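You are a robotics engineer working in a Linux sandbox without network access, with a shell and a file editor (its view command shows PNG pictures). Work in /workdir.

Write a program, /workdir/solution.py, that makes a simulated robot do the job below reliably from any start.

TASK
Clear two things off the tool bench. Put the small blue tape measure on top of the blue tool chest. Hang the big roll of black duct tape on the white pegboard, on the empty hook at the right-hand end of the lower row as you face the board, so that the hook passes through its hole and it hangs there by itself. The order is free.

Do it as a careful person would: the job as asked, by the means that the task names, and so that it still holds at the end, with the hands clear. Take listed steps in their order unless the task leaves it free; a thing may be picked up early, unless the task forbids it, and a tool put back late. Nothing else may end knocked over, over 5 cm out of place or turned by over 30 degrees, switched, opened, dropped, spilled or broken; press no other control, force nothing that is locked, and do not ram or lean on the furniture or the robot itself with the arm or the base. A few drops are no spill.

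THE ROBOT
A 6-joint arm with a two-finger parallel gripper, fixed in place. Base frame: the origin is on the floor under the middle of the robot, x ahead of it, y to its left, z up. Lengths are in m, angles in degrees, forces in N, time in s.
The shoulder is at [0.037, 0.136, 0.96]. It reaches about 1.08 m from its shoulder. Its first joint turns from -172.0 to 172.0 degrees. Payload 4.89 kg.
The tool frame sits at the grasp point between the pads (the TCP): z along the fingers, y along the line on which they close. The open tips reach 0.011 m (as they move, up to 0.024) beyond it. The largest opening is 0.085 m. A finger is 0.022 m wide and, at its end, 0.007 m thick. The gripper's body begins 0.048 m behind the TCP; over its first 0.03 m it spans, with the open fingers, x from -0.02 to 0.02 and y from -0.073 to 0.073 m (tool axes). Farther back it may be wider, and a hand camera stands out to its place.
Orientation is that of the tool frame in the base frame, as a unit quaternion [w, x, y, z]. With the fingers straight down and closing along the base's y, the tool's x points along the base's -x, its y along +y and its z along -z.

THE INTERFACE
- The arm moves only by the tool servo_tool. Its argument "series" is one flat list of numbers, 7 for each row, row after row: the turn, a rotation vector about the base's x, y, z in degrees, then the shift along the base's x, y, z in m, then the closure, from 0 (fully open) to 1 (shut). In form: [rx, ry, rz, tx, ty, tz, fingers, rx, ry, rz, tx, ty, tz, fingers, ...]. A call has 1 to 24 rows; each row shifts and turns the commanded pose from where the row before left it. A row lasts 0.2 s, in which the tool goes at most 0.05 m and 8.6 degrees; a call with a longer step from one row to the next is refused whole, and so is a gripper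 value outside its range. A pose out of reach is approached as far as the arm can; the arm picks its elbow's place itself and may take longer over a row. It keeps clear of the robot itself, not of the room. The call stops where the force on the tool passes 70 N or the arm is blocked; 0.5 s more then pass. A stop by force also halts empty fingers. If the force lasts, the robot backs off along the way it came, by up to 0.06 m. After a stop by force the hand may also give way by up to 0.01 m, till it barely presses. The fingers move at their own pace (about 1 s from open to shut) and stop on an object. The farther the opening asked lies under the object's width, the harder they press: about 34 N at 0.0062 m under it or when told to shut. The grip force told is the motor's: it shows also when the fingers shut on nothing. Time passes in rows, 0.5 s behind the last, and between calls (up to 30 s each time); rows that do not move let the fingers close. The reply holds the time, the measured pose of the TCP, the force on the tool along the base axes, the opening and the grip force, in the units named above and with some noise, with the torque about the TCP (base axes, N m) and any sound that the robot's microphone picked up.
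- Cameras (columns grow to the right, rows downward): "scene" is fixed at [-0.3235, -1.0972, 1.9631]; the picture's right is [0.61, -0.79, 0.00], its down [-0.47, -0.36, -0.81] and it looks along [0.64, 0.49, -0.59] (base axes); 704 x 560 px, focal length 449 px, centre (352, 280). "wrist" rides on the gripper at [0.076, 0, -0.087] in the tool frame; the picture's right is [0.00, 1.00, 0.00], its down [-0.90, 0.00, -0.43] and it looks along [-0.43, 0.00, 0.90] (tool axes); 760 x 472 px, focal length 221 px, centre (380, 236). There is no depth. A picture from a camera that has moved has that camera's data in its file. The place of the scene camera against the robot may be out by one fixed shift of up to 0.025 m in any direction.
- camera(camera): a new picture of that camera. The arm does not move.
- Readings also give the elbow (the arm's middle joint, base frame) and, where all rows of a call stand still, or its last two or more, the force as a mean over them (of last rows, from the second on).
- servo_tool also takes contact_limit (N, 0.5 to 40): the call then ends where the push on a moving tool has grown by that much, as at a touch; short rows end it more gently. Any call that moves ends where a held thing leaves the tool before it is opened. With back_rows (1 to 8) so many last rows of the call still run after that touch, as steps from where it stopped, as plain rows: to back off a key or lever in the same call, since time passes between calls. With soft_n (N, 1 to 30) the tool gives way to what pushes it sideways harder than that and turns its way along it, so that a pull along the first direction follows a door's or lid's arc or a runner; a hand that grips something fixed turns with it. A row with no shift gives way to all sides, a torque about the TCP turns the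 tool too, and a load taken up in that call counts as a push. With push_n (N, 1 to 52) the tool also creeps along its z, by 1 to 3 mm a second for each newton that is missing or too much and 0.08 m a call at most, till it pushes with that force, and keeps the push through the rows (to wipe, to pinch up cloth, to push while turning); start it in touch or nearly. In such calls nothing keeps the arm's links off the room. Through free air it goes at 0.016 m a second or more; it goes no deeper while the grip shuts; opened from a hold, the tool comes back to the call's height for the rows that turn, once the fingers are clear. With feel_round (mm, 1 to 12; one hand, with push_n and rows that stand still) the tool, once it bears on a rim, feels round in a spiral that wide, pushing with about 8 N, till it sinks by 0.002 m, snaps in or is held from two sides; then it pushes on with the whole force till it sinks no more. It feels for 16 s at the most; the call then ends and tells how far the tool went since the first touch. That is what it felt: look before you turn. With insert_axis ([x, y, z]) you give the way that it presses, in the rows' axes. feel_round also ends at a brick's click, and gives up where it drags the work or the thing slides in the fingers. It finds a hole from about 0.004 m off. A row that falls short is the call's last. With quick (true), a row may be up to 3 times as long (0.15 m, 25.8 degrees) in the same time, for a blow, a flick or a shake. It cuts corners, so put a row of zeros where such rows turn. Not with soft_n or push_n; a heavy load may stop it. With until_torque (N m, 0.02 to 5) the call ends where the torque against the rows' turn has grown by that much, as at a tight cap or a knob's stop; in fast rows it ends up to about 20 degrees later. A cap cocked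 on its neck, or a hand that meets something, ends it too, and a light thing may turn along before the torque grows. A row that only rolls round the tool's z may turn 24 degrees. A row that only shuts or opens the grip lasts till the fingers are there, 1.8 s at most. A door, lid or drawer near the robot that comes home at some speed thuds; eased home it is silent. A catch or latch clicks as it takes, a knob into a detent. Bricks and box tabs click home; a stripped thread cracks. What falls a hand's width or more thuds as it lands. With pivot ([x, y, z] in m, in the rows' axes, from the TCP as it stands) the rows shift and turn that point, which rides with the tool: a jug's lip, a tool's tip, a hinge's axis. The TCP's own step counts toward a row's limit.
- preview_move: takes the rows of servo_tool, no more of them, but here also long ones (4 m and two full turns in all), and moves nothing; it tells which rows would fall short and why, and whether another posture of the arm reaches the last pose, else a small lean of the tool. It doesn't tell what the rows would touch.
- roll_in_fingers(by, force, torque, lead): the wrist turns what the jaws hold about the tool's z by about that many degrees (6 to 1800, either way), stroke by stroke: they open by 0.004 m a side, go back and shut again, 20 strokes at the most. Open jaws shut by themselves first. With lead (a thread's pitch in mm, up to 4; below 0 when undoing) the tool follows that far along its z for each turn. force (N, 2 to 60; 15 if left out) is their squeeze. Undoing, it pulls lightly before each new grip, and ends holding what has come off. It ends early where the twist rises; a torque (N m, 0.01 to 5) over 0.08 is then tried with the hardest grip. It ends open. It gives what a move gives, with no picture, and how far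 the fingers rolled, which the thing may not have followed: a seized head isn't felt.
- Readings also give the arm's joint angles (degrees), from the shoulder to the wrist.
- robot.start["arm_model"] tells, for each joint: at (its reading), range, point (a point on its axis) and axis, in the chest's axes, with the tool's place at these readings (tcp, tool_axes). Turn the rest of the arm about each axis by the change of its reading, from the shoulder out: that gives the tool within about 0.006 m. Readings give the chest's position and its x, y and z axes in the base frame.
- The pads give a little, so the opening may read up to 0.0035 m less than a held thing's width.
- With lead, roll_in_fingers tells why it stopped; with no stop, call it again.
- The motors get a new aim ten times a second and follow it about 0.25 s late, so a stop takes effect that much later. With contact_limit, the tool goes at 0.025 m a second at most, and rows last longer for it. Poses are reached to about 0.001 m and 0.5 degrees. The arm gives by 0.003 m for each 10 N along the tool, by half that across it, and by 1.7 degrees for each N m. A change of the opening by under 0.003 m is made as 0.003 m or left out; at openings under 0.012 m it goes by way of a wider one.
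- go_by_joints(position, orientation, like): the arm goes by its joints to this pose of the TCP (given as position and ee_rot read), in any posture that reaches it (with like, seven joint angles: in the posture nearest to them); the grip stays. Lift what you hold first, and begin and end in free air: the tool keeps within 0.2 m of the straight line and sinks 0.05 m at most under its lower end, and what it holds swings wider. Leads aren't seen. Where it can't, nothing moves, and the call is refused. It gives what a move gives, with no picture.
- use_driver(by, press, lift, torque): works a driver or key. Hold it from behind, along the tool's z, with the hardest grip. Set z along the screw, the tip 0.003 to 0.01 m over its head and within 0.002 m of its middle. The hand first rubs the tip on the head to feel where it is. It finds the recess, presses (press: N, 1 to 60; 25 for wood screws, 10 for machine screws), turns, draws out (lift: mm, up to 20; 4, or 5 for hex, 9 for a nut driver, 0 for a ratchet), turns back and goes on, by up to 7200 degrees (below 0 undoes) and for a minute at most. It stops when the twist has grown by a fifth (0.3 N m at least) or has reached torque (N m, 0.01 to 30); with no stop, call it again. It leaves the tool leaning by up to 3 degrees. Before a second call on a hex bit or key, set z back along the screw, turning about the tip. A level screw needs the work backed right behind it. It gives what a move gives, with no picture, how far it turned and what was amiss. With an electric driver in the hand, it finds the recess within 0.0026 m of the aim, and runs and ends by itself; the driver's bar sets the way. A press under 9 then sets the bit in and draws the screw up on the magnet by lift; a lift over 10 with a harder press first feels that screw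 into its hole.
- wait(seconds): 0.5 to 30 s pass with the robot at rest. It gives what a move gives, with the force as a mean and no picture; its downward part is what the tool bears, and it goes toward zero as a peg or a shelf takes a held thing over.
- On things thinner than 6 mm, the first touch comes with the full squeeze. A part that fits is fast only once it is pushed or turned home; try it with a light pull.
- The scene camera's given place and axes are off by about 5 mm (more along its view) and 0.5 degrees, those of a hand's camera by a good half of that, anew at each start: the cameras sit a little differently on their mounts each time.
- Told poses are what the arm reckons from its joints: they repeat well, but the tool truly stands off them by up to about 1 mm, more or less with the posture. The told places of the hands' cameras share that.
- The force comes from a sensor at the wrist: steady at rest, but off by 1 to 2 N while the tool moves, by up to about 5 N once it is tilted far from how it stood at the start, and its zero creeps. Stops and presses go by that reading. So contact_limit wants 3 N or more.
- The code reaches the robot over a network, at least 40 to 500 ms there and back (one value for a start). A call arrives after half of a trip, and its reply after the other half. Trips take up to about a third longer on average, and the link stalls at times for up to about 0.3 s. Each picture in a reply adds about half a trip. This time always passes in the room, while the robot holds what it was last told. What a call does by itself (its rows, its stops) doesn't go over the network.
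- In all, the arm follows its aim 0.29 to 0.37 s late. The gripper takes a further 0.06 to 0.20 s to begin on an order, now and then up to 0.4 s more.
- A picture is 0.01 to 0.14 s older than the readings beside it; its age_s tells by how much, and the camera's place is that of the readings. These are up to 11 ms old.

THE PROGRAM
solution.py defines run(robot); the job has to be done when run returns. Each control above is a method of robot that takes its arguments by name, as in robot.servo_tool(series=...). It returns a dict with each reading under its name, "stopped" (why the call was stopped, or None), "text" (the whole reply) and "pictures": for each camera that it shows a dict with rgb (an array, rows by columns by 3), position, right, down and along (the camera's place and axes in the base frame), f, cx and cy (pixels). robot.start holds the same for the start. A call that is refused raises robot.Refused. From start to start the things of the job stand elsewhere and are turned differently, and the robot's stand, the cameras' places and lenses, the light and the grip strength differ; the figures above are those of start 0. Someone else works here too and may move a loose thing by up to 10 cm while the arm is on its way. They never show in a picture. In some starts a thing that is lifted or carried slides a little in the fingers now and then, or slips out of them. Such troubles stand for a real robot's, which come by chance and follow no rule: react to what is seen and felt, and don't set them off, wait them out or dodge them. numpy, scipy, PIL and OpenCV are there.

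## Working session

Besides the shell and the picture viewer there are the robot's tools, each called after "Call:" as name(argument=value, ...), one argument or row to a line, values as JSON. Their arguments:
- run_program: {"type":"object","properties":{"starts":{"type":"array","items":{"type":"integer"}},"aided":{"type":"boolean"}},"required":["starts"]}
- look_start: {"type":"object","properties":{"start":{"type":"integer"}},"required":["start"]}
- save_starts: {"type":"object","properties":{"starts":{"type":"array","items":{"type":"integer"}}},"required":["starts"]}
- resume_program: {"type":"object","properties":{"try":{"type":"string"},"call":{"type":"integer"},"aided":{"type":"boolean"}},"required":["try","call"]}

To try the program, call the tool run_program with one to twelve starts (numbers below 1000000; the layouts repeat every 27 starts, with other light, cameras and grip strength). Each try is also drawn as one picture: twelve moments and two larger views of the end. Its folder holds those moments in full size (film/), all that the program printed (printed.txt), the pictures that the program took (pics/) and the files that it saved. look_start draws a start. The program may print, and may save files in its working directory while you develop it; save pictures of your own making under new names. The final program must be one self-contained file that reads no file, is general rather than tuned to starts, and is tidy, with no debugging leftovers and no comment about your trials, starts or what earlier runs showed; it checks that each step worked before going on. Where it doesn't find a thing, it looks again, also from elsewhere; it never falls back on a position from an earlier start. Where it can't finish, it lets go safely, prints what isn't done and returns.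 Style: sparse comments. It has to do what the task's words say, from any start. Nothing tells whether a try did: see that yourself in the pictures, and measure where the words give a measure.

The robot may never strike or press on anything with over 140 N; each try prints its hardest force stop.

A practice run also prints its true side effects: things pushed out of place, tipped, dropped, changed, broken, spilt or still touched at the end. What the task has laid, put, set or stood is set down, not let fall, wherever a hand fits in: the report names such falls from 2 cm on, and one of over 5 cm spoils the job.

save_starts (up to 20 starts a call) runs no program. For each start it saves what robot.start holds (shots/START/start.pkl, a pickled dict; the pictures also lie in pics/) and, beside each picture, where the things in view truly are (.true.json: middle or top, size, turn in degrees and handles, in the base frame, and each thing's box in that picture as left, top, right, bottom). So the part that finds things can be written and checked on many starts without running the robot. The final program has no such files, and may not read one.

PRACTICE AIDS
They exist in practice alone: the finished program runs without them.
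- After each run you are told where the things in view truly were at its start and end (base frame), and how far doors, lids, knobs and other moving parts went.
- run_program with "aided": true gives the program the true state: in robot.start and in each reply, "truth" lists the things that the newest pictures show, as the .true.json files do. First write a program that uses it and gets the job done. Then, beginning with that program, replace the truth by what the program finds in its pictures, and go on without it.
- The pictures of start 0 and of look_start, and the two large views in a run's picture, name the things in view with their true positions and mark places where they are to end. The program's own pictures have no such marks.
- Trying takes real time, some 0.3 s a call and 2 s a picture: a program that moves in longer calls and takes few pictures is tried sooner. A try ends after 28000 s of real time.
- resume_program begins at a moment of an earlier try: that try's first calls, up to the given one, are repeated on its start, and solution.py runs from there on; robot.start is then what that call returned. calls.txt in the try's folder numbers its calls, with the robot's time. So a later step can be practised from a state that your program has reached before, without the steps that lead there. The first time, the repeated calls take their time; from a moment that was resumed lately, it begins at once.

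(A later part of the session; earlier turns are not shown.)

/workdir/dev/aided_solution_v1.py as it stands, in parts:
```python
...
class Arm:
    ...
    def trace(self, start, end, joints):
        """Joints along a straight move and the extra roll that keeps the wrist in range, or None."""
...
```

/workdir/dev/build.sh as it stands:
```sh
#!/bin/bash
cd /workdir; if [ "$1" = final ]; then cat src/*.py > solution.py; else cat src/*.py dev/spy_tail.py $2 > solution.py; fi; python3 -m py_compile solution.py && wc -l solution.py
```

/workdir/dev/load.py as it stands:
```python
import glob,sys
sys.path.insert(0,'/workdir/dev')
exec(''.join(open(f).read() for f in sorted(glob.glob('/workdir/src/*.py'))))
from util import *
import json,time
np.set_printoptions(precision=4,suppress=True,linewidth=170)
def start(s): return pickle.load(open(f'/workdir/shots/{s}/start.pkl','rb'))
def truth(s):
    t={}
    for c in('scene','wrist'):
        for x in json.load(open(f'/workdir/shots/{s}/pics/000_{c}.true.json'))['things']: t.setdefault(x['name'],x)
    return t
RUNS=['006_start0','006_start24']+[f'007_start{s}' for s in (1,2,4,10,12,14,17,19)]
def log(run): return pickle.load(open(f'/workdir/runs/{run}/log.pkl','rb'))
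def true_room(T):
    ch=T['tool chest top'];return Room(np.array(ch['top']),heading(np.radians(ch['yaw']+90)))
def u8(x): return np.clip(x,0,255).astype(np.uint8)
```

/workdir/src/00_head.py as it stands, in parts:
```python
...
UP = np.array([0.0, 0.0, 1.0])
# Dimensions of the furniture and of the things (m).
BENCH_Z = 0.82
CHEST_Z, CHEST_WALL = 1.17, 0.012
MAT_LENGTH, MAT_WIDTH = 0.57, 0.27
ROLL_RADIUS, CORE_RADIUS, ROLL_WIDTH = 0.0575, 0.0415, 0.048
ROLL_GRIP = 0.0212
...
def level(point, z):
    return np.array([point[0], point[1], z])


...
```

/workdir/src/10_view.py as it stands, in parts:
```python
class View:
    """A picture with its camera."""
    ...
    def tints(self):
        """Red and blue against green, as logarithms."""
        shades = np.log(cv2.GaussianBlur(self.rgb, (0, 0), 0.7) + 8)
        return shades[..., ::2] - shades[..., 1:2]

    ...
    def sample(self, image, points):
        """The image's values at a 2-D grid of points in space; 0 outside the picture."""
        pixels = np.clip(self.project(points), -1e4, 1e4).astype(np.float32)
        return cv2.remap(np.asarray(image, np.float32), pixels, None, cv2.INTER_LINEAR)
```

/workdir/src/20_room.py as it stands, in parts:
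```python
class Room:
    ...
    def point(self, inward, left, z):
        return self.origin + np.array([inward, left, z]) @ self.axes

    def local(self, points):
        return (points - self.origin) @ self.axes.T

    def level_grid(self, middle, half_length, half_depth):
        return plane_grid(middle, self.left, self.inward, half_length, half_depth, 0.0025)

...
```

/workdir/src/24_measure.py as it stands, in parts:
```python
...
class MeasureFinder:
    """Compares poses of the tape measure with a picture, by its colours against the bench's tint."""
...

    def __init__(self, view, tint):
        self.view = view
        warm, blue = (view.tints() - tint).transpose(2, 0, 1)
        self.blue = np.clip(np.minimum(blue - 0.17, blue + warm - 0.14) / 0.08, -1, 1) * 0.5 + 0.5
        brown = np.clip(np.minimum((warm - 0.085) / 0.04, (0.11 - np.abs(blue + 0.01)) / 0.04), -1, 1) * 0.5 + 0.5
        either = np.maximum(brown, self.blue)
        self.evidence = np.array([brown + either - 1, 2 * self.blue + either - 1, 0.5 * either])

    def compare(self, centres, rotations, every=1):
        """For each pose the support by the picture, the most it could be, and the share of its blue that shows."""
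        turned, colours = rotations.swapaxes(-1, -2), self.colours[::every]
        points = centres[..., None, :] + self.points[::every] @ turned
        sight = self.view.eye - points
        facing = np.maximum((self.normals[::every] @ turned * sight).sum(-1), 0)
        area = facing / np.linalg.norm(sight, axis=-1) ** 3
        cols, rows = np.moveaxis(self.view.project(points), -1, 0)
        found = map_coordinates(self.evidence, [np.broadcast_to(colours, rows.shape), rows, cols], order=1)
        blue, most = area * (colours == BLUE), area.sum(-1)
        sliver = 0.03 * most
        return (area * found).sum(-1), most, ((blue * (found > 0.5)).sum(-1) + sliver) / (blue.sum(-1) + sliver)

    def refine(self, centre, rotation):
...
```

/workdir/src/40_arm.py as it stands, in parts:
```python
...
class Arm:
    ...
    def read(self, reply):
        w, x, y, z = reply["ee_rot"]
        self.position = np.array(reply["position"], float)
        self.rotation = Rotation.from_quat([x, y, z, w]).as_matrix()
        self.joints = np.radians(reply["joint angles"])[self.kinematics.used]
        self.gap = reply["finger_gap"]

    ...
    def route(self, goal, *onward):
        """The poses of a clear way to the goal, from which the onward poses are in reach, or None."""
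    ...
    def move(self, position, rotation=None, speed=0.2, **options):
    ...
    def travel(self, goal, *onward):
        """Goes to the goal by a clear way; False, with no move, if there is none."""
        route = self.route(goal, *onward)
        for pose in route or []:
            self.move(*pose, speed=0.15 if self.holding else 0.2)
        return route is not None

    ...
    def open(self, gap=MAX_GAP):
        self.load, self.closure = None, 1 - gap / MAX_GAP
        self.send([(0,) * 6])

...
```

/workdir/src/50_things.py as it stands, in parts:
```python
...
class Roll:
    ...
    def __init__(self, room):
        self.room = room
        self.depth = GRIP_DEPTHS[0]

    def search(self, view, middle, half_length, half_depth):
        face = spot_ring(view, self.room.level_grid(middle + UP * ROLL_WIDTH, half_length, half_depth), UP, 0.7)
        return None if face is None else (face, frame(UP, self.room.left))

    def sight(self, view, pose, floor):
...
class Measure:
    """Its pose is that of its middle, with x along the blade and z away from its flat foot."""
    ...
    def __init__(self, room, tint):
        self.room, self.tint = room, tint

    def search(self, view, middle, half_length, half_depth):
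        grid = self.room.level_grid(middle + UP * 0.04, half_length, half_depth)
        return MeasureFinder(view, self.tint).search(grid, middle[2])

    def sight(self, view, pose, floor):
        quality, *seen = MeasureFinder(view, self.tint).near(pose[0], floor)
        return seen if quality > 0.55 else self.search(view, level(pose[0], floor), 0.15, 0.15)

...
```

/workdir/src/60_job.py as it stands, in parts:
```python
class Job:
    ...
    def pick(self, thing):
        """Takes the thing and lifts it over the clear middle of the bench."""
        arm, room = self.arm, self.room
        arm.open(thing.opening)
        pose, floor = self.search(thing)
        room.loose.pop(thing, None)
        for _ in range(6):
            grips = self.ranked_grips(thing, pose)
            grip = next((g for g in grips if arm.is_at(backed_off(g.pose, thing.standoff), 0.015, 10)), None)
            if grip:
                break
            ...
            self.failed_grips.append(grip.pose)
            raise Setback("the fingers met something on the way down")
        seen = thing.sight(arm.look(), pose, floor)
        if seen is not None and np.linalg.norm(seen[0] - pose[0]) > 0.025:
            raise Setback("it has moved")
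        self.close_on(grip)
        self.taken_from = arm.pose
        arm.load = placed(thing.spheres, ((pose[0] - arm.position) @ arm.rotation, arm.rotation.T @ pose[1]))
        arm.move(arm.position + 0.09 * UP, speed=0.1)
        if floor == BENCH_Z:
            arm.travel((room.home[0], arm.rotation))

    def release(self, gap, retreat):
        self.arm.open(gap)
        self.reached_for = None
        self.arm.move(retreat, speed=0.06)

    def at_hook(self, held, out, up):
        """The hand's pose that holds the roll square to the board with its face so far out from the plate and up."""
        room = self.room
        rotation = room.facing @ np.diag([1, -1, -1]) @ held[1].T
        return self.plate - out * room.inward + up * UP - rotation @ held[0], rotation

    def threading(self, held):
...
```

```bash
cd /workdir && python3 - <<'EOF'
def sub(f,a,b,n=1):
    s=open(f).read(); assert s.count(a)==n,(f,a,s.count(a)); open(f,'w').write(s.replace(a,b))
sub('src/00_head.py','BENCH_Z = 0.82\n','BENCH_Z = 0.82\n# The bench\'s front edge lies at most this far before the middle of the chest.\nBENCH_FRONT = 0.5\n')
sub('src/24_measure.py','''    def __init__(self, view, tint):
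        self.view = view
''','''    def __init__(self, view, room, tint):
        self.view, self.room = view, room
''')
sub('src/24_measure.py','''        sliver = 0.03 * most
        return (area * found).sum(-1), most, ((blue * (found > 0.5)).sum(-1) + sliver) / (blue.sum(-1) + sliver)
''','''        support = (area * found).sum(-1) * (self.room.local(centres)[..., 0] > -BENCH_FRONT)
        sliver = 0.03 * most
        return support, most, ((blue * (found > 0.5)).sum(-1) + sliver) / (blue.sum(-1) + sliver)
''')
sub('src/50_things.py','MeasureFinder(view, self.tint)','self.finder(view)',3)
sub('src/50_things.py','''        self.room, self.tint = room, tint
''','''        self.room, self.tint = room, tint

    def finder(self, view):
        return MeasureFinder(view, self.room, self.tint)
''')
sub('src/60_job.py','''        arm.move(arm.position + 0.09 * UP, speed=0.1)
        if floor == BENCH_Z:
            arm.travel((room.home[0], arm.rotation))
''','''        if floor == BENCH_Z:
            self.lift_off_bench()
        else:
            arm.move(arm.position + 0.09 * UP, speed=0.1)

    def lift_off_bench(self):
        """Keeps the load low until it is over the clear middle of the bench, and raises it there."""
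        arm, middle = self.arm, self.room.home[0]
        arm.move(arm.position + 0.025 * UP, speed=0.05)
        low = level(middle, arm.position[2] + 0.055), arm.rotation
        if len(arm.route(low) or []) == 1:
            arm.move(*low, speed=0.15)
        arm.travel((middle, arm.rotation))
''')
sub('src/60_job.py','''        """Takes the thing and lifts it over the clear middle of the bench."""
''','')
EOF
cat > dev/t25.py <<'EOF'
from load import *
from multiprocessing import Pool
import os
def one(run):
    L=log(run); T={}
    for l in L: T.update(l[2])
    if 'tool chest top' not in T: return []
    room=true_room(T); tint=None; out=[]
    for n,(who,p,Tn,pos,R,gap) in enumerate(L):
        if np.asarray(p['rgb']).shape[0]!=472: continue
        v=View(p,True)
        if tint is None and abs(pos[2]-1.28)<.003 and np.linalg.norm(pos-room.home[0])<.03:
            b=room.level_grid(room.point(-0.32,0.6,BENCH_Z),0.3,0.12)
            tint=np.median(v.sample(v.tints(),b)[v.sample(v.clear,b)>0.99],axis=0)
        if tint is None or not who.startswith('place_measure/pick') or 'tape measure' not in Tn: continue
        c=np.array(Tn['tape measure']['centre'])
        if c[2]>1: c=None
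        m=Measure(room,tint); t=time.time()
        if 'search' in who: r=m.search(v,room.point(-0.2,0.5,BENCH_Z),0.8,0.32)
        elif c is not None: r=m.sight(v,(c+[.01,-.01,0],None),BENCH_Z)
        else: continue
        e=None if r is None else ('false' if c is None else round(1000*np.linalg.norm((r[0]-c)[:2])))
        out.append((n,'S' if 'search' in who else 'c',e if c is not None or e else '-'))
    return out
runs=[d.split('/')[-2] for d in sorted(glob.glob('/workdir/runs/'+sys.argv[1]+'*/log.pkl'))]
with Pool(os.cpu_count()) as P:
    for r,o in zip(runs,P.map(one,runs)): print(r,' '.join(f'{n}{k}:{e}' for n,k,e in o))
EOF
cd dev && nproc && time OMP_NUM_THREADS=1 python3 t25.py '0[12][3457]'
```

```text
2
014_start40 18S:4 19c:6 20c:9
014_start42 13S:2 14c:2 15c:3
014_start50 13S:4 14c:14 15c:15
014_start51 15S:5 16c:3 17c:3
014_start52 15S:4 16c:4 17c:3
014_start53 13S:2 14c:3 15c:3 16S:2 17c:3 18c:3
014_start55 16S:4 17c:6 18c:5
014_start56 13S:8 14c:4 15c:3
015_start58 20S:1 21c:3 22c:4 23S:3 24c:2 25c:2 26S:3 27c:3 28c:3
015_start61 14S:9 15c:8 16c:11 18S:10 19c:9 20c:11 22S:7 23c:7 24c:11 26S:8 27c:7 28c:11 30S:7 31c:7 32c:10
017_start63 16S:3 17c:3 18c:4
017_start65 13S:5 14c:2 15c:3
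023_start313 16S:5 17c:2 18c:5
023_start315 13S:8 14c:3 15c:7 16S:- 17S:- 18S:- 19S:- 20S:- 21S:-
023_start316 16S:6 17c:1 18c:6 19S:5 20c:2 21c:7 22S:6 23c:5 24c:5 25S:7 26c:3 27c:1
023_start319 19S:3 20c:3 21c:2 22S:6 23c:4 24S:6 25c:3 26c:3 27S:7 28c:2 29c:2
023_start320 13S:5 14c:13 15c:14 16S:- 17S:- 18S:- 19S:- 20S:- 21S:-
023_start323 13S:10 14c:5 15c:4 16S:8 17c:6 18c:3 19S:7 20c:2 21c:1 22S:6 23c:2 24c:1 25S:7 26c:2 27c:1
023_start326 13S:3 14c:1 15c:1 16S:2 17c:2 18c:None 19c:1 20c:None 21c:2 22c:None 23S:1 24c:1 25c:1
real	2m37.196s
user	4m15.839s
sys	0m16.799s
```

```bash
cd /workdir && dev/build.sh
```

```text
994 solution.py
```

Call:
run_program(
  starts=[326,323,334,337,338,339,349,350,353,361,364,336],
  aided=true,
)

```text
start 326: the program ran to its end; ended at 210 s after 95 calls; force stops 0; side effects: none; picture: runs/024_start326/film.png
truly, at the start (base frame, m): tape measure middle [0.33, -0.115, 0.853], turned 36.0 degrees; tool chest top top [0.265, -0.845, 1.17], turned -135.0 degrees; duct tape middle [0.283, -0.283, 0.844], turned 45.0 degrees; bottom right pegboard hook top [0.568, -0.735, 1.603], turned -135.0 degrees
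truly, at the end (base frame, m): tape measure middle [0.356, -0.712, 1.203], turned 53.0 degrees; tool chest top top [0.265, -0.845, 1.17], turned -135.0 degrees; duct tape middle [0.576, -0.743, 1.567], turned -146.0 degrees; bottom right pegboard hook top [0.568, -0.735, 1.603], turned -135.0 degrees
truly, parts that move: battery charger amps knob turns from 0 (shut) to 270 (open) degrees: 0 at the start, 0 to 0 on the way, 0 at the end; battery charger volts knob turns from 0 (shut) to 270 (open) degrees: 0 at the start, 0 to 0 on the way, 0 at the end; top tool chest drawer slides from 0 (shut) to 215 (open) mm: 0 at the start, 0 to 0 on the way, 0 at the end; second tool chest drawer slides from 0 (shut) to 215 (open) mm: 0 at the start, 0 to 0 on the way, 0 at the end; third tool chest drawer slides from 0 (shut) to 215 (open) mm: 0 at the start, 0 to 0 on the way, 0 at the end; bottom tool chest drawer slides from 0 (shut) to 215 (open) mm: 0 at the start, 0 to 0 on the way, 0 at the end
hang_roll: it slipped out of the fingers
Done.

start 323: the program ran to its end; ended at 228 s after 128 calls; force stops 0; side effects: none; picture: runs/024_start323/film.png
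truly, at the start (base frame, m): tape measure middle [0.405, -0.08, 0.853], turned -143.0 degrees; tool chest top top [0.301, -0.81, 1.17], turned -135.0 degrees; duct tape middle [0.318, -0.247, 0.844], turned 45.0 degrees; bottom right pegboard hook top [0.603, -0.7, 1.603], turned -135.0 degrees
truly, at the end (base frame, m): tape measure middle [0.398, -0.631, 1.186], turned -137.0 degrees; tool chest top top [0.301, -0.81, 1.17], turned -135.0 degrees; duct tape middle [0.609, -0.706, 1.567], turned -145.0 degrees; bottom right pegboard hook top [0.603, -0.7, 1.603], turned -135.0 degrees
truly, parts that move: battery charger amps knob turns from 0 (shut) to 270 (open) degrees: 0 at the start, 0 to 0 on the way, 0 at the end; battery charger volts knob turns from 0 (shut) to 270 (open) degrees: 0 at the start, 0 to 0 on the way, 0 at the end; top tool chest drawer slides from 0 (shut) to 215 (open) mm: 0 at the start, 0 to 0 on the way, 0 at the end
hang_roll: it slipped out of the fingers
hang_roll: it slipped out of the fingers
place_measure: it slipped out of the fingers
Done.

start 334: the program ran to its end; ended at 179 s after 76 calls; force stops 0; side effects: none; picture: runs/024_start334/film.png
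truly, at the start (base frame, m): tape measure middle [0.367, -0.105, 0.853], turned 69.0 degrees; tool chest top top [0.301, -0.81, 1.17], turned -135.0 degrees; duct tape middle [0.318, -0.247, 0.844], turned 45.0 degrees; bottom right pegboard hook top [0.603, -0.7, 1.603], turned -135.0 degrees
truly, at the end (base frame, m): tape measure middle [0.399, -0.627, 1.203], turned 9.0 degrees; tool chest top top [0.301, -0.81, 1.17], turned -135.0 degrees; duct tape middle [0.609, -0.706, 1.568], turned 154.0 degrees; bottom right pegboard hook top [0.603, -0.7, 1.603], turned -135.0 degrees
truly, parts that move: battery charger amps knob turns from 0 (shut) to 270 (open) degrees: 0 at the start, 0 to 0 on the way, 0 at the end; battery charger volts knob turns from 0 (shut) to 270 (open) degrees: 0 at the start, 0 to 0 on the way, 0 at the end; top tool chest drawer slides from 0 (shut) to 215 (open) mm: 0 at the start, 0 to 0 on the way, 0 at the end; second tool chest drawer slides from 0 (shut) to 215 (open) mm: 0 at the start, 0 to 0 on the way, 0 at the end; third tool chest drawer slides from 0 (shut) to 215 (open) mm: 0 at the start, 0 to 0 on the way, 0 at the end; bottom tool chest drawer slides from 0 (shut) to 215 (open) mm: 0 at the start, 0 to 0 on the way, 0 at the end
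Done.

start 337: the program ran to its end; ended at 142 s after 79 calls; force stops 0; side effects: none; picture: runs/024_start337/film.png
truly, at the start (base frame, m): tape measure middle [0.498, 0.041, 0.853], turned -156.0 degrees; tool chest top top [0.301, -0.81, 1.17], turned -135.0 degrees; duct tape middle [0.318, -0.247, 0.844], turned 45.0 degrees; bottom right pegboard hook top [0.603, -0.7, 1.603], turned -135.0 degrees
truly, at the end (base frame, m): tape measure middle [0.391, -0.669, 1.203], turned -135.0 degrees; tool chest top top [0.301, -0.81, 1.17], turned -135.0 degrees; duct tape middle [0.613, -0.71, 1.566], turned 57.0 degrees; bottom right pegboard hook top [0.603, -0.7, 1.603], turned -135.0 degrees
truly, parts that move: battery charger amps knob turns from 0 (shut) to 270 (open) degrees: 0 at the start, 0 to 0 on the way, 0 at the end; battery charger volts knob turns from 0 (shut) to 270 (open) degrees: 0 at the start, 0 to 0 on the way, 0 at the end; battery charger power button slides from 0 (shut) to 2 (open) mm: -0 at the start, -0 to -0 on the way, -0 at the end; top tool chest drawer slides from 0 (shut) to 215 (open) mm: 0 at the start, 0 to 0 on the way, 0 at the end; second tool chest drawer slides from 0 (shut) to 215 (open) mm: 0 at the start, 0 to 0 on the way, 0 at the end; third tool chest drawer slides from 0 (shut) to 215 (open) mm: 0 at the start, 0 to 0 on the way, 0 at the end; bottom tool chest drawer slides from 0 (shut) to 215 (open) mm: 0 at the start, 0 to 0 on the way, 0 at the end
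Done.

start 338: the program ran to its end; ended at 285 s after 141 calls; force stops 0; side effects: none; picture: runs/024_start338/film.png
truly, at the start (base frame, m): tape measure middle [0.373, -0.134, 0.853], turned -156.0 degrees; tool chest top top [0.301, -0.81, 1.17], turned -135.0 degrees; duct tape middle [0.318, -0.247, 0.844], turned 45.0 degrees; bottom right pegboard hook top [0.603, -0.7, 1.603], turned -135.0 degrees
truly, at the end (base frame, m): tape measure middle [0.405, -0.631, 1.186], turned -163.0 degrees; tool chest top top [0.301, -0.81, 1.17], turned -135.0 degrees; duct tape middle [0.609, -0.705, 1.567], turned -138.0 degrees; bottom right pegboard hook top [0.603, -0.7, 1.603], turned -135.0 degrees
truly, parts that move: battery charger amps knob turns from 0 (shut) to 270 (open) degrees: 0 at the start, 0 to 0 on the way, 0 at the end; battery charger volts knob turns from 0 (shut) to 270 (open) degrees: 0 at the start, 0 to 0 on the way, 0 at the end; battery charger power button slides from 0 (shut) to 2 (open) mm: -0 at the start, -0 to -0 on the way, -0 at the end; third right seal cabinet drawer slides from 0 (shut) to 125 (open) mm: 0 at the start, 0 to 0 on the way, 0 at the end; bottom right seal cabinet drawer slides from 0 (shut) to 125 (open) mm: 0 at the start, 0 to 0 on the way, 0 at the end; second right seal cabinet drawer slides from 0 (shut) to 125 (open) mm: 0 at the start, 0 to 0 on the way, 0 at the end; top tool chest drawer slides from 0 (shut) to 215 (open) mm: 0 at the start, 0 to 0 on the way, 0 at the end; second tool chest drawer slides from 0 (shut) to 215 (open) mm: 0 at the start, 0 to 0 on the way, 0 at the end
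place_measure: it slipped out of the fingers
place_measure: it slipped out of the fingers
place_measure: it slipped out of the fingers
place_measure: it slipped out of the fingers
place_measure: the tape measure is out of reach
Done.

start 339: the program ran to its end; ended at 221 s after 111 calls; force stops 0; side effects: none; picture: runs/024_start339/film.png
truly, at the start (base frame, m): tape measure middle [0.44, -0.092, 0.853], turned 33.0 degrees; tool chest top top [0.301, -0.81, 1.17], turned -135.0 degrees; duct tape middle [0.318, -0.247, 0.844], turned 45.0 degrees; bottom right pegboard hook top [0.603, -0.7, 1.603], turned -135.0 degrees
truly, at the end (base frame, m): tape measure middle [0.39, -0.674, 1.203], turned 48.0 degrees; tool chest top top [0.301, -0.81, 1.17], turned -135.0 degrees; duct tape middle [0.609, -0.706, 1.567], turned 56.0 degrees; bottom right pegboard hook top [0.603, -0.7, 1.603], turned -135.0 degrees
truly, parts that move: battery charger amps knob turns from 0 (shut) to 270 (open) degrees: 0 at the start, 0 to 0 on the way, 0 at the end; battery charger volts knob turns from 0 (shut) to 270 (open) degrees: 0 at the start, 0 to 0 on the way, 0 at the end; battery charger power button slides from 0 (shut) to 2 (open) mm: -0 at the start, -0 to -0 on the way, -0 at the end; top tool chest drawer slides from 0 (shut) to 215 (open) mm: 0 at the start, 0 to 0 on the way, 0 at the end; second tool chest drawer slides from 0 (shut) to 215 (open) mm: 0 at the start, 0 to 0 on the way, 0 at the end; third tool chest drawer slides from 0 (shut) to 215 (open) mm: 0 at the start, 0 to 0 on the way, 0 at the end; bottom tool chest drawer slides from 0 (shut) to 215 (open) mm: 0 at the start, 0 to 0 on the way, 0 at the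 end
hang_roll: it slipped out of the fingers
place_measure: it slipped out of the fingers
Done.

start 349: the program ran to its end; ended at 156 s after 76 calls; force stops 0; side effects: none; picture: runs/024_start349/film.png
truly, at the start (base frame, m): tape measure middle [0.472, -0.013, 0.853], turned 156.0 degrees; tool chest top top [0.265, -0.845, 1.17], turned -135.0 degrees; duct tape middle [0.283, -0.283, 0.844], turned 45.0 degrees; bottom right pegboard hook top [0.568, -0.735, 1.603], turned -135.0 degrees
truly, at the end (base frame, m): tape measure middle [0.373, -0.658, 1.203], turned -127.0 degrees; tool chest top top [0.265, -0.845, 1.17], turned -135.0 degrees; duct tape middle [0.575, -0.742, 1.567], turned -174.0 degrees; bottom right pegboard hook top [0.568, -0.735, 1.603], turned -135.0 degrees
truly, parts that move: battery charger amps knob turns from 0 (shut) to 270 (open) degrees: 0 at the start, 0 to 0 on the way, 0 at the end; battery charger volts knob turns from 0 (shut) to 270 (open) degrees: 0 at the start, 0 to 0 on the way, 0 at the end; top tool chest drawer slides from 0 (shut) to 215 (open) mm: 0 at the start, 0 to 0 on the way, 0 at the end
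Done.

start 350: the program ran to its end; ended at 180 s after 76 calls; force stops 0; side effects: none; picture: runs/024_start350/film.png
truly, at the start (base frame, m): tape measure middle [0.405, -0.08, 0.853], turned -143.0 degrees; tool chest top top [0.301, -0.81, 1.17], turned -135.0 degrees; duct tape middle [0.318, -0.247, 0.844], turned 45.0 degrees; bottom right pegboard hook top [0.603, -0.7, 1.603], turned -135.0 degrees
truly, at the end (base frame, m): tape measure middle [0.407, -0.619, 1.203], turned -139.0 degrees; tool chest top top [0.301, -0.81, 1.17], turned -135.0 degrees; duct tape middle [0.61, -0.706, 1.568], turned 164.0 degrees; bottom right pegboard hook top [0.603, -0.7, 1.603], turned -135.0 degrees
truly, parts that move: battery charger amps knob turns from 0 (shut) to 270 (open) degrees: 0 at the start, 0 to 0 on the way, 0 at the end; battery charger volts knob turns from 0 (shut) to 270 (open) degrees: 0 at the start, 0 to 0 on the way, 0 at the end; top tool chest drawer slides from 0 (shut) to 215 (open) mm: 0 at the start, 0 to 0 on the way, 0 at the end; second tool chest drawer slides from 0 (shut) to 215 (open) mm: 0 at the start, 0 to 0 on the way, 0 at the end; third tool chest drawer slides from 0 (shut) to 215 (open) mm: 0 at the start, 0 to 0 on the way, 0 at the end; bottom tool chest drawer slides from 0 (shut) to 215 (open) mm: 0 at the start, 0 to 0 on the way, 0 at the end
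Done.

start 353: the program ran to its end; ended at 374 s after 179 calls; force stops 0; side effects: none; picture: runs/024_start353/film.png
truly, at the start (base frame, m): tape measure middle [0.33, -0.115, 0.853], turned 36.0 degrees; tool chest top top [0.265, -0.845, 1.17], turned -135.0 degrees; duct tape middle [0.283, -0.283, 0.844], turned 45.0 degrees; bottom right pegboard hook top [0.568, -0.735, 1.603], turned -135.0 degrees
truly, at the end (base frame, m): tape measure middle [0.363, -0.668, 1.203], turned 46.0 degrees; tool chest top top [0.265, -0.845, 1.17], turned -135.0 degrees; duct tape middle [0.575, -0.742, 1.567], turned -147.0 degrees; bottom right pegboard hook top [0.568, -0.735, 1.603], turned -135.0 degrees
truly, parts that move: battery charger amps knob turns from 0 (shut) to 270 (open) degrees: 0 at the start, 0 to 0 on the way, 0 at the end; battery charger volts knob turns from 0 (shut) to 270 (open) degrees: 0 at the start, 0 to 0 on the way, 0 at the end; battery charger power button slides from 0 (shut) to 2 (open) mm: -0 at the start, -0 to -0 on the way, -0 at the end; third right seal cabinet drawer slides from 0 (shut) to 125 (open) mm: 0 at the start, 0 to 0 on the way, 0 at the end; second right seal cabinet drawer slides from 0 (shut) to 125 (open) mm: 0 at the start, 0 to 0 on the way, 0 at the end; bottom right seal cabinet drawer slides from 0 (shut) to 125 (open) mm: 0 at the start, 0 to 0 on the way, 0 at the end; top right seal cabinet drawer slides from 0 (shut) to 125 (open) mm: 0 at the start, 0 to 0 on the way, 0 at the end; top tool chest drawer slides from 0 (shut) to 215 (open) mm: 0 at the start, 0 to 0 on the way, 0 at the end
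hang_roll: it slipped out of the fingers
place_measure: it slipped out of the fingers
place_measure: it slipped out of the fingers
place_measure: it slipped out of the fingers
place_measure: it slipped out of the fingers
place_measure: it slipped out of the fingers
Done.

start 361: the program ran to its end; ended at 150 s after 76 calls; force stops 0; side effects: none; picture: runs/024_start361/film.png
truly, at the start (base frame, m): tape measure middle [0.367, -0.105, 0.853], turned 69.0 degrees; tool chest top top [0.301, -0.81, 1.17], turned -135.0 degrees; duct tape middle [0.318, -0.247, 0.844], turned 45.0 degrees; bottom right pegboard hook top [0.603, -0.7, 1.603], turned -135.0 degrees
truly, at the end (base frame, m): tape measure middle [0.402, -0.629, 1.203], turned 10.0 degrees; tool chest top top [0.301, -0.81, 1.17], turned -135.0 degrees; duct tape middle [0.612, -0.708, 1.567], turned -149.0 degrees; bottom right pegboard hook top [0.603, -0.7, 1.603], turned -135.0 degrees
truly, parts that move: battery charger amps knob turns from 0 (shut) to 270 (open) degrees: 0 at the start, 0 to 0 on the way, 0 at the end; battery charger volts knob turns from 0 (shut) to 270 (open) degrees: 0 at the start, 0 to 0 on the way, 0 at the end; battery charger power button slides from 0 (shut) to 2 (open) mm: -0 at the start, -0 to -0 on the way, -0 at the end; top tool chest drawer slides from 0 (shut) to 215 (open) mm: 0 at the start, 0 to 0 on the way, 0 at the end; second tool chest drawer slides from 0 (shut) to 215 (open) mm: 0 at the start, 0 to 0 on the way, 0 at the end; third tool chest drawer slides from 0 (shut) to 215 (open) mm: 0 at the start, 0 to 0 on the way, 0 at the end; bottom tool chest drawer slides from 0 (shut) to 215 (open) mm: 0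 at the start, 0 to 0 on the way, 0 at the end
Done.

start 364: the program ran to its end; ended at 252 s after 113 calls; force stops 0; side effects: none; picture: runs/024_start364/film.png
truly, at the start (base frame, m): tape measure middle [0.498, 0.041, 0.853], turned -156.0 degrees; tool chest top top [0.301, -0.81, 1.17], turned -135.0 degrees; duct tape middle [0.318, -0.247, 0.844], turned 45.0 degrees; bottom right pegboard hook top [0.603, -0.7, 1.603], turned -135.0 degrees
truly, at the end (base frame, m): tape measure middle [0.406, -0.614, 1.203], turned -145.0 degrees; tool chest top top [0.301, -0.81, 1.17], turned -135.0 degrees; duct tape middle [0.609, -0.707, 1.567], turned 75.0 degrees; bottom right pegboard hook top [0.603, -0.7, 1.603], turned -135.0 degrees
truly, parts that move: battery charger amps knob turns from 0 (shut) to 270 (open) degrees: 0 at the start, 0 to 0 on the way, 0 at the end; battery charger volts knob turns from 0 (shut) to 270 (open) degrees: 0 at the start, 0 to 0 on the way, 0 at the end; top tool chest drawer slides from 0 (shut) to 215 (open) mm: 0 at the start, 0 to 0 on the way, 0 at the end; second tool chest drawer slides from 0 (shut) to 215 (open) mm: 0 at the start, 0 to 0 on the way, 0 at the end; third tool chest drawer slides from 0 (shut) to 215 (open) mm: 0 at the start, 0 to 0 on the way, 0 at the end; bottom tool chest drawer slides from 0 (shut) to 215 (open) mm: 0 at the start, 0 to 0 on the way, 0 at the end; top right seal cabinet drawer slides from 0 (shut) to 125 (open) mm: 0 at the start, 0 to 0 on the way, 0 at the end; top third seal cabinet drawer slides from 0 (shut) to 125 (open) mm: 0 at the start, 0 to 0 on the way, 0 at the end
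place_measure: it slipped out of the fingers
place_measure: it slipped out of the fingers
place_measure: the arm fell short of its aim
place_measure: the tape measure was not found
Done.

start 336: the program ran to its end; ended at 156 s after 81 calls; force stops 0; side effects: none; picture: runs/024_start336/film.png
truly, at the start (base frame, m): tape measure middle [0.563, 0.032, 0.853], turned 17.0 degrees; tool chest top top [0.785, -0.36, 1.17], turned -90.0 degrees; duct tape middle [0.4, 0.05, 0.844], turned 90.0 degrees; bottom right pegboard hook top [0.921, -0.068, 1.603], turned -90.0 degrees; battery charger amps knob middle [0.731, 0.108, 0.898], turned to 0.0 degrees (shut 0.0, open 270.0); battery charger volts knob middle [0.731, 0.193, 0.898], turned to 0.0 degrees (shut 0.0, open 270.0)
truly, at the end (base frame, m): tape measure middle [0.769, -0.195, 1.203], turned -3.0 degrees; tool chest top top [0.785, -0.36, 1.17], turned -90.0 degrees; duct tape middle [0.932, -0.068, 1.567], turned -101.0 degrees; bottom right pegboard hook top [0.921, -0.068, 1.603], turned -90.0 degrees
truly, parts that move: battery charger amps knob turns from 0 (shut) to 270 (open) degrees: 0 at the start, 0 to 0 on the way, 0 at the end; battery charger volts knob turns from 0 (shut) to 270 (open) degrees: 0 at the start, 0 to 0 on the way, 0 at the end; third tool chest drawer slides from 0 (shut) to 215 (open) mm: 0 at the start, 0 to 0 on the way, 0 at the end; bottom tool chest drawer slides from 0 (shut) to 215 (open) mm: 0 at the start, 0 to 0 on the way, 0 at the end; second tool chest drawer slides from 0 (shut) to 215 (open) mm: 0 at the start, 0 to 0 on the way, 0 at the end; battery charger power button slides from 0 (shut) to 2 (open) mm: -0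 at the start, -0 to -0 on the way, -0 at the end; top tool chest drawer slides from 0 (shut) to 215 (open) mm: 0 at the start, 0 to 0 on the way, 0 at the end
Done.
```

```bash
cd /workdir && cat > dev/t26.py <<'EOF'
from load import *
import re
for d in sorted(glob.glob(f'/workdir/runs/{sys.argv[1]}_start*')):
    run=d.split('/')[-1]; L=log(run); T={}
    for l in L: T.update(l[2])
    room=true_room(T); lines=open(d+'/trace.txt').read().split('\n'); t0=0
    for i,l in enumerate(lines):
        if 'close_on/shut' in l: t0=float(l.split()[0]); gap=re.search(r'gap ([0-9.]+)',l)[1]
        if 'left the tool' in l:
            p=room.local(np.array(eval(re.search(r'\[[^]]*\]',l)[0])))
            n=next((int(x.split()[1]) for x in lines[i:] if x.startswith('  shot')),None)
            name='duct tape' if 'hang_roll' in l else 'tape measure'
            t=L[n][2][name]
            print(run[-3:],name[:4],'gap',gap,'after %.1f s'%(float(l.split()[0])-t0),'hand',p.round(2),'landed',room.local(np.array(t['centre'])).round(3),t['tilt'])
EOF
cd dev; python3 t26.py 024; grep -n "" ../runs/024_start338/trace.txt | tail -48 | cut -c1-190
```

```text
323 duct gap 0.0209 after 4.3 s hand [-0.3   0.47  0.93] landed [-0.308  0.42   0.844] 0
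323 duct gap 0.0185 after 6.9 s hand [-0.3   0.47  1.26] landed [-0.301  0.431  0.844] 0
323 tape gap 0.0331 after 8.8 s hand [-0.3   0.47  1.28] landed [-0.429  0.492  0.836] 90
326 duct gap 0.0212 after 3.8 s hand [-0.3   0.48  0.93] landed [-0.33   0.439  0.844] 0
338 tape gap 0.0336 after 7.4 s hand [-0.29  0.48  1.22] landed [-0.264  0.518  0.836] 90
338 tape gap 0.0673 after 3.9 s hand [-0.29  0.48  0.92] landed [-0.284  0.467  0.836] 90
338 tape gap 0.0669 after 4.4 s hand [-0.29  0.48  0.98] landed [-0.293  0.482  0.836] 90
338 tape gap 0.0673 after 13.0 s hand [-0.05  0.2   1.23] landed [-0.053  0.2    1.186] 90
339 duct gap 0.0207 after 4.8 s hand [-0.33  0.46  0.92] landed [-0.397  0.371  0.844] 0
339 tape gap 0.0337 after 4.8 s hand [-0.32  0.5   0.93] landed [-0.351  0.554  0.853] 1
353 duct gap 0.0207 after 5.0 s hand [-0.32  0.46  0.92] landed [-0.395  0.375  0.844] 0
353 tape gap 0.0337 after 5.4 s hand [-0.31  0.48  0.93] landed [-0.363  0.501  0.853] 1
353 tape gap 0.0337 after 9.1 s hand [-0.3   0.48  1.27] landed [-0.259  0.513  0.853] 1
353 tape gap 0.0337 after 7.9 s hand [-0.3   0.48  1.09] landed [-0.327  0.443  0.853] 1
353 tape gap 0.0332 after 5.1 s hand [-0.3   0.48  0.93] landed [-0.282  0.484  0.853] 1
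353 tape gap 0.0332 after 4.3 s hand [-0.3   0.48  0.93] landed [-0.286  0.489  0.853] 1
364 tape gap 0.0331 after 5.2 s hand [-0.34  0.54  0.92] landed [-0.38   0.624  0.853] 1
364 tape gap 0.0331 after 14.6 s hand [-0.06  0.2   1.26] landed [-0.064  0.213  1.203] 1
60:  shot 18 place_measure/pick/look [([0.609, -0.705, 1.567], -138.0, 87), ([0.481, -0.257, 0.836], -113.0, 90)]
61:161.0 place_measure/pick/close_on/shut/send [0.4796, -0.2602, 0.8403] F [-1.3, -0.8, 1.1] gap 0.0673 [-56, 17, 0, 119, 124, 73, 55]  
62:162.9 place_measure/pick/lift_off_bench/move/send [0.4801, -0.2601, 0.8657] F [-1.0, -0.8, -2.2] gap 0.0673 [-56, 14, 0, 117, 120, 73, 55]  
63:164.9 place_measure/pick/lift_off_bench/move/send [0.431, -0.2637, 0.9207] F [-1.1, -0.4, 0.5] gap 0.0511 [-61, 5, 0, 118, 110, 74, 49] stopped in row 6: the held thing left the tool; the
64:166.8 let_go/release/open/send [0.4308, -0.2637, 0.9208] F [-1.1, -0.6, 0.5] gap 0.0851 [-61, 5, 0, 118, 110, 74, 49]  
65:169.2 let_go/release/move/send [0.4209, -0.286, 0.9862] F [-1.3, -0.1, 0.0] gap 0.0851 [-64, 1, 0, 111, 99, 75, 47]  
66:170.1 place_measure/pick/open/send [0.4209, -0.2861, 0.9861] F [-1.2, -0.1, 0.3] gap 0.0851 [-64, 1, 0, 111, 99, 75, 47]  
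67:173.3 place_measure/pick/search/travel/move/send [0.4324, -0.2636, 1.2804] F [-0.3, 0.2, 0.0] gap 0.0851 [-52, -4, 0, 74, 70, 90, -7]  
68:  shot 19 place_measure/pick/search/look [([0.609, -0.705, 1.567], -138.0, 87), ([0.43, -0.279, 0.836], -123.0, 90)]
69:184.4 place_measure/pick/travel/move/send [0.4127, -0.3059, 0.9203] F [-1.1, -0.3, 0.3] gap 0.0851 [-67, 5, 0, 118, 113, 73, 56]  
70:  shot 20 place_measure/pick/look [([0.609, -0.705, 1.567], -138.0, 87), ([0.43, -0.279, 0.836], -123.0, 90)]
71:187.2 place_measure/pick/move/send [0.4153, -0.3029, 0.9114] F [-1.7, -0.1, 0.7] gap 0.0851 [-66, 6, 0, 119, 114, 73, 55]  
72:191.7 place_measure/pick/feel/move/send [0.4277, -0.2809, 0.8401] F [-1.7, -0.2, 0.5] gap 0.0851 [-64, 13, 0, 125, 127, 73, 58]  
73:  shot 21 place_measure/pick/look [([0.609, -0.705, 1.567], -138.0, 87), ([0.43, -0.279, 0.836], -123.0, 90)]
74:194.9 place_measure/pick/close_on/shut/send [0.4277, -0.2811, 0.8404] F [-1.1, -0.3, 0.6] gap 0.0669 [-64, 13, 0, 125, 127, 73, 58]  
75:196.8 place_measure/pick/lift_off_bench/move/send [0.4282, -0.2809, 0.8657] F [-1.0, -0.3, -3.0] gap 0.0669 [-64, 10, 0, 123, 123, 73, 58]  
76:198.0 place_measure/pick/lift_off_bench/move/send [0.4313, -0.2639, 0.9205] F [-1.3, -0.4, -2.5] gap 0.0669 [-62, 3, 0, 121, 114, 72, 60]  
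77:199.3 place_measure/pick/lift_off_bench/travel/move/send [0.4312, -0.2635, 0.9777] F [-1.2, -0.4, 0.2] gap 0.0428 [-62, -1, 0, 116, 105, 72, 60] stopped in row 4: the held thing left the 
78:201.1 let_go/release/open/send [0.4312, -0.2633, 0.9775] F [-1.3, -0.3, -0.3] gap 0.0847 [-62, -1, 0, 116, 105, 72, 60]  
79:203.6 let_go/release/move/send [0.4177, -0.2826, 1.0439] F [-1.5, 0.1, 0.4] gap 0.0847 [-65, -4, 0, 108, 93, 73, 57]  
80:204.5 place_measure/pick/open/send [0.4177, -0.2826, 1.0438] F [-1.6, 0.2, 0.6] gap 0.0847 [-65, -4, 0, 108, 93, 73, 57]  
81:207.8 place_measure/pick/search/travel/move/send [0.4316, -0.2642, 1.2795] F [0.1, 0.2, -0.4] gap 0.0847 [-52, -4, 0, 74, 69, 90, -8]  
82:  shot 22 place_measure/pick/search/look [([0.609, -0.705, 1.567], -138.0, 87), ([0.435, -0.262, 0.836], -124.0, 90)]
83:219.1 place_measure/pick/travel/move/send [0.4185, -0.2904, 0.9202] F [-0.9, -0.1, 0.2] gap 0.0847 [-65, 4, 0, 119, 113, 73, 57]  
84:  shot 23 place_measure/pick/look [([0.609, -0.705, 1.567], -138.0, 87), ([0.435, -0.262, 0.836], -124.0, 90)]
85:222.1 place_measure/pick/move/send [0.4185, -0.2856, 0.9113] F [-1.0, 0.0, 0.6] gap 0.0847 [-65, 4, 0, 121, 115, 73, 59]  
86:226.6 place_measure/pick/feel/move/send [0.4329, -0.2641, 0.8414] F [-1.0, 0.3, 0.6] gap 0.0847 [-62, 11, 0, 127, 129, 72, 62]  
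87:  shot 24 place_measure/pick/look [([0.609, -0.705, 1.567], -138.0, 87), ([0.435, -0.262, 0.836], -124.0, 90)]
88:229.7 place_measure/pick/close_on/shut/send [0.4329, -0.2642, 0.8416] F [-1.0, 1.2, 3.6] gap 0.0673 [-62, 11, 0, 127, 129, 72, 62]  
89:231.5 place_measure/pick/lift_off_bench/move/send [0.4333, -0.2645, 0.866] F [-1.2, 0.1, -2.5] gap 0.0673 [-62, 8, 0, 125, 124, 72, 62]  
90:232.7 place_measure/pick/lift_off_bench/move/send [0.4318, -0.2636, 0.9213] F [-0.9, -0.3, -2.7] gap 0.0673 [-62, 3, 0, 121, 115, 72, 62]  
91:236.4 place_measure/pick/lift_off_bench/travel/move/send [0.4317, -0.2634, 1.2799] F [-1.4, -0.2, -2.6] gap 0.0669 [-62, -3, 0, 72, 60, 72, 62]  
92:240.7 place_measure/travel/move/send [0.4028, -0.6313, 1.2515] F [-0.3, 0.5, -2.3] gap 0.0669 [-79, 34, 0, 31, 64, 70, 86]  
93:242.7 place_measure/lower/feel/move/send [0.4031, -0.6311, 1.2326] F [-1.0, 0.2, 0.7] gap 0.0025 [-79, 32, 0, 37, 68, 70, 86] stopped in row 6: the held thing left the tool; the commanded
94:244.8 let_go/release/open/send [0.4035, -0.6313, 1.2321] F [-0.7, 0.1, 0.0] gap 0.0847 [-79, 32, 0, 37, 68, 70, 86]  
95:247.2 let_go/release/move/send [0.3792, -0.6367, 1.2993] F [-0.6, 0.6, -0.2] gap 0.0847 [-81, 44, 0, 3, 46, 70, 84]  
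96:248.1 place_measure/pick/open/send [0.3793, -0.6365, 1.2989] F [-0.6, 0.4, 0.1] gap 0.0847 [-81, 44, 0, 3, 46, 70, 84]  
97:252.5 place_measure/pick/search/travel/move/send [0.4325, -0.2631, 1.2798] F [-0.4, 0.3, 0.3] gap 0.0847 [-52, -4, 0, 74, 69, 90, -7]  
98:  shot 25 place_measure/pick/search/look [([0.609, -0.705, 1.567], -138.0, 87), ([0.405, -0.631, 1.186], -163.0, 90)]
99:264.5 place_measure/pick/search/travel/move/send [0.6576, -0.0374, 1.2] F [-1.0, -0.1, 0.2] gap 0.0847 [-17, 13, 0, 67, 80, 90, 28]  
100:  shot 26 place_measure/pick/search/look [([0.609, -0.705, 1.567], -138.0, 87), ([0.405, -0.631, 1.186], -163.0, 90)]
101:269.2 place_measure/pick/search/travel/move/send [0.1913, -0.4198, 1.2796] F [-0.1, 0.4, 0.6] gap 0.0847 [-87, -1, 0, 69, 61, 96, -41]  
102:  shot 27 place_measure/pick/search/look [([0.609, -0.705, 1.567], -138.0, 87), ([0.405, -0.631, 1.186], -163.0, 90)]
103:272.7 place_measure/pick/search/travel/move/send [0.5449, -0.3196, 1.1995] F [-0.8, 0.5, 0.3] gap 0.0847 [-47, 11, 0, 70, 80, 90, -2]  
104:  shot 28 place_measure/pick/search/look [([0.609, -0.705, 1.567], -138.0, 87), ([0.405, -0.631, 1.186], -163.0, 90)]
105:282.4 measure_is_on_chest/travel/move/send [0.4031, -0.4053, 1.4201] F [0.8, 1.0, -0.7] gap 0.0847 [-70, -4, 0, 62, 84, 78, -22]  
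106:  shot 29 attempt/measure_is_on_chest/look [([0.609, -0.705, 1.567], -138.0, 87), ([0.405, -0.631, 1.186], -163.0, 90)]
107:285.0 park/travel/move/send [0.4312, -0.2641, 1.2804] F [-0.4, 0.2, 0.2] gap 0.0847 [-53, -4, 0, 74, 70, 90, -7]  
```

Call:
resume_program(
  try="020_start326",
  call=82,
  aided=true,
)

```text
start 326: the program ran to its end; ended at 309 s after 62 calls; force stops 0; side effects: none; picture: runs/025_start326/film.png
truly, at the start (base frame, m): tape measure middle [0.33, -0.115, 0.853], turned 36.0 degrees; tool chest top top [0.265, -0.845, 1.17], turned -135.0 degrees; duct tape middle [0.283, -0.283, 0.844], turned 45.0 degrees; bottom right pegboard hook top [0.568, -0.735, 1.603], turned -135.0 degrees
truly, at the end (base frame, m): tape measure middle [0.363, -0.662, 1.204], turned -122.0 degrees; tool chest top top [0.265, -0.845, 1.17], turned -135.0 degrees; duct tape middle [0.575, -0.742, 1.567], turned -147.0 degrees; bottom right pegboard hook top [0.568, -0.735, 1.603], turned -135.0 degrees
truly, parts that move: battery charger amps knob turns from 0 (shut) to 270 (open) degrees: 0 at the start, 0 to 0 on the way, 0 at the end; battery charger volts knob turns from 0 (shut) to 270 (open) degrees: 0 at the start, 0 to 0 on the way, 0 at the end; battery charger power button slides from 0 (shut) to 2 (open) mm: -0 at the start, -0 to -0 on the way, -0 at the end; top right seal cabinet drawer slides from 0 (shut) to 125 (open) mm: 0 at the start, 0 to 0 on the way, 0 at the end; top third seal cabinet drawer slides from 0 (shut) to 125 (open) mm: 0 at the start, 0 to 0 on the way, 0 at the end; second right seal cabinet drawer slides from 0 (shut) to 125 (open) mm: 0 at the start, 0 to 0 on the way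, 0 at the end; second third seal cabinet drawer slides from 0 (shut) to 125 (open) mm: 0 at the start, 0 to 0 on the way, 0 at the end; top second seal cabinet drawer slides from 0 (shut) to 125 (open) mm: 0 at the start, 0 to 0 on the way, 0 at the end
hang_roll: the empty hook was not found
hang_roll: the empty hook was not found
Not done: the duct tape does not hang on its hook
```

Call:
resume_program(
  try="020_start323",
  call=132,
  aided=true,
)

```text
start 323: the program ran to its end; ended at 378 s after 83 calls; force stops 0; side effects: none; picture: runs/026_start323/film.png
truly, at the start (base frame, m): tape measure middle [0.405, -0.08, 0.853], turned -143.0 degrees; tool chest top top [0.301, -0.81, 1.17], turned -135.0 degrees; duct tape middle [0.318, -0.247, 0.844], turned 45.0 degrees; bottom right pegboard hook top [0.603, -0.7, 1.603], turned -135.0 degrees
truly, at the end (base frame, m): tape measure middle [0.392, -0.678, 1.186], turned 83.0 degrees; tool chest top top [0.301, -0.81, 1.17], turned -135.0 degrees; duct tape middle [0.613, -0.708, 1.567], turned -150.0 degrees; bottom right pegboard hook top [0.603, -0.7, 1.603], turned -135.0 degrees
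truly, parts that move: battery charger amps knob turns from 0 (shut) to 270 (open) degrees: 0 at the start, 0 to 0 on the way, 0 at the end; battery charger volts knob turns from 0 (shut) to 270 (open) degrees: 0 at the start, 0 to 0 on the way, 0 at the end; battery charger power button slides from 0 (shut) to 2 (open) mm: -0 at the start, -0 to -0 on the way, -0 at the end; third right seal cabinet drawer slides from 0 (shut) to 125 (open) mm: 0 at the start, 0 to 0 on the way, 0 at the end; second right seal cabinet drawer slides from 0 (shut) to 125 (open) mm: 0 at the start, 0 to 0 on the way, 0 at the end; bottom right seal cabinet drawer slides from 0 (shut) to 125 (open) mm: 0 at the start, 0 to 0 on the way, 0 at the end; top right seal cabinet drawer slides from 0 (shut) to 125 (open) mm: 0 at the start, 0 to 0 on the way, 0 at the end; third third seal cabinet drawer slides from 0 (shut) to 125 (open) mm: 0 at the start, 0 to 0 on the way, 0 at the end
hang_roll: the empty hook was not found
place_measure: it slipped out of the fingers
hang_roll: the empty hook was not found
Not done: the duct tape does not hang on its hook
```

```bash
cd /workdir && grep -hE "close_on|left the tool|lower|release" runs/025_start326/trace.txt | cut -c1-190; echo; grep -hE "close_on|left the tool|lower|release" runs/026_start323/trace.txt | cut -c1-190
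```

```text
256.8 place_measure/pick/close_on/shut/send [0.4825, -0.0301, 0.8536] F [0.1, 0.1, 0.0] gap 0.0432 [-12, 11, 0, 125, 127, 108, -65]  
258.2 place_measure/pick/close_on/open/send [0.4825, -0.0301, 0.8536] F [-0.1, 0.4, 0.1] gap 0.0636 [-12, 11, 0, 125, 127, 108, -65]  
259.4 place_measure/pick/close_on/move/send [0.4841, -0.0264, 0.8681] F [0.3, 0.3, -0.3] gap 0.0636 [-11, 10, 0, 124, 125, 108, -64]  
261.2 place_measure/pick/close_on/shut/send [0.4841, -0.0264, 0.8681] F [-0.4, 0.5, -0.2] gap 0.0328 [-11, 10, 0, 124, 125, 108, -64]  
278.8 place_measure/lower/feel/move/send [0.3643, -0.6603, 1.224] F [-1.0, 0.5, -2.4] gap 0.0324 [-70, 28, 0, 48, 88, 106, -126]  
281.2 place_measure/lower/feel/move/send [0.3649, -0.6601, 1.2181] F [-0.2, 0.8, -1.8] gap 0.0324 [-70, 28, 0, 49, 89, 106, -126] stopped in row 9: the force on the tool changed by as much a
283.0 place_measure/release/open/send [0.3647, -0.6602, 1.2177] F [-0.3, 1.3, -0.1] gap 0.0852 [-70, 28, 0, 50, 89, 106, -126]  
285.8 place_measure/release/move/send [0.381, -0.6379, 1.2931] F [-0.3, 0.8, -0.4] gap 0.0852 [-68, 31, 0, 33, 75, 107, -124]  

293.6 place_measure/pick/close_on/shut/send [0.564, -0.0492, 0.8537] F [0.5, 0.5, 0.9] gap 0.042 [-14, 22, 0, 107, 115, 104, -42]  
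295.0 place_measure/pick/close_on/open/send [0.564, -0.0492, 0.8537] F [1.2, 0.0, 0.9] gap 0.0629 [-14, 22, 0, 107, 115, 104, -42]  
296.2 place_measure/pick/close_on/move/send [0.5673, -0.0466, 0.8659] F [0.9, 0.0, 0.5] gap 0.0629 [-14, 21, 0, 106, 113, 104, -42]  
298.0 place_measure/pick/close_on/shut/send [0.5679, -0.0461, 0.8661] F [0.6, 0.8, 0.7] gap 0.0329 [-14, 21, 0, 106, 113, 104, -42]  
305.9 place_measure/pick/lift_off_bench/travel/move/send [0.4225, -0.2635, 1.1453] F [0.8, 0.3, 0.5] gap 0.0 [-43, -3, 0, 94, 84, 109, -72] stopped in row 9: the held thing left the tool; th
308.2 let_go/release/open/send [0.4224, -0.2634, 1.1453] F [1.0, 0.1, 0.8] gap 0.0852 [-43, -3, 0, 93, 84, 109, -72]  
310.8 let_go/release/move/send [0.4431, -0.2511, 1.2108] F [0.8, 0.4, 0.5] gap 0.0852 [-40, 0, 0, 81, 74, 109, -69]  
331.4 place_measure/pick/close_on/shut/send [0.4528, -0.3394, 0.8414] F [0.6, -0.2, 4.5] gap 0.0672 [-52, 17, 0, 130, 166, 98, 24]  
348.2 place_measure/lower/feel/move/send [0.3907, -0.6821, 1.1976] F [0.6, -0.2, -0.8] gap 0.0672 [-72, 27, 0, 55, 101, 98, 24]  
350.7 place_measure/lower/feel/move/send [0.3909, -0.6814, 1.1915] F [0.6, 0.0, -0.4] gap 0.0672 [-72, 27, 0, 56, 102, 98, 24] stopped in row 9: the force on the tool changed by as much as w
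352.1 place_measure/release/open/send [0.3909, -0.6814, 1.1915] F [0.7, 0.0, 1.5] gap 0.0852 [-72, 27, 0, 56, 102, 98, 24]  
354.9 place_measure/release/move/send [0.3936, -0.6542, 1.2662] F [1.0, -0.2, 1.1] gap 0.0852 [-71, 26, 0, 47, 91, 99, 25]  
```

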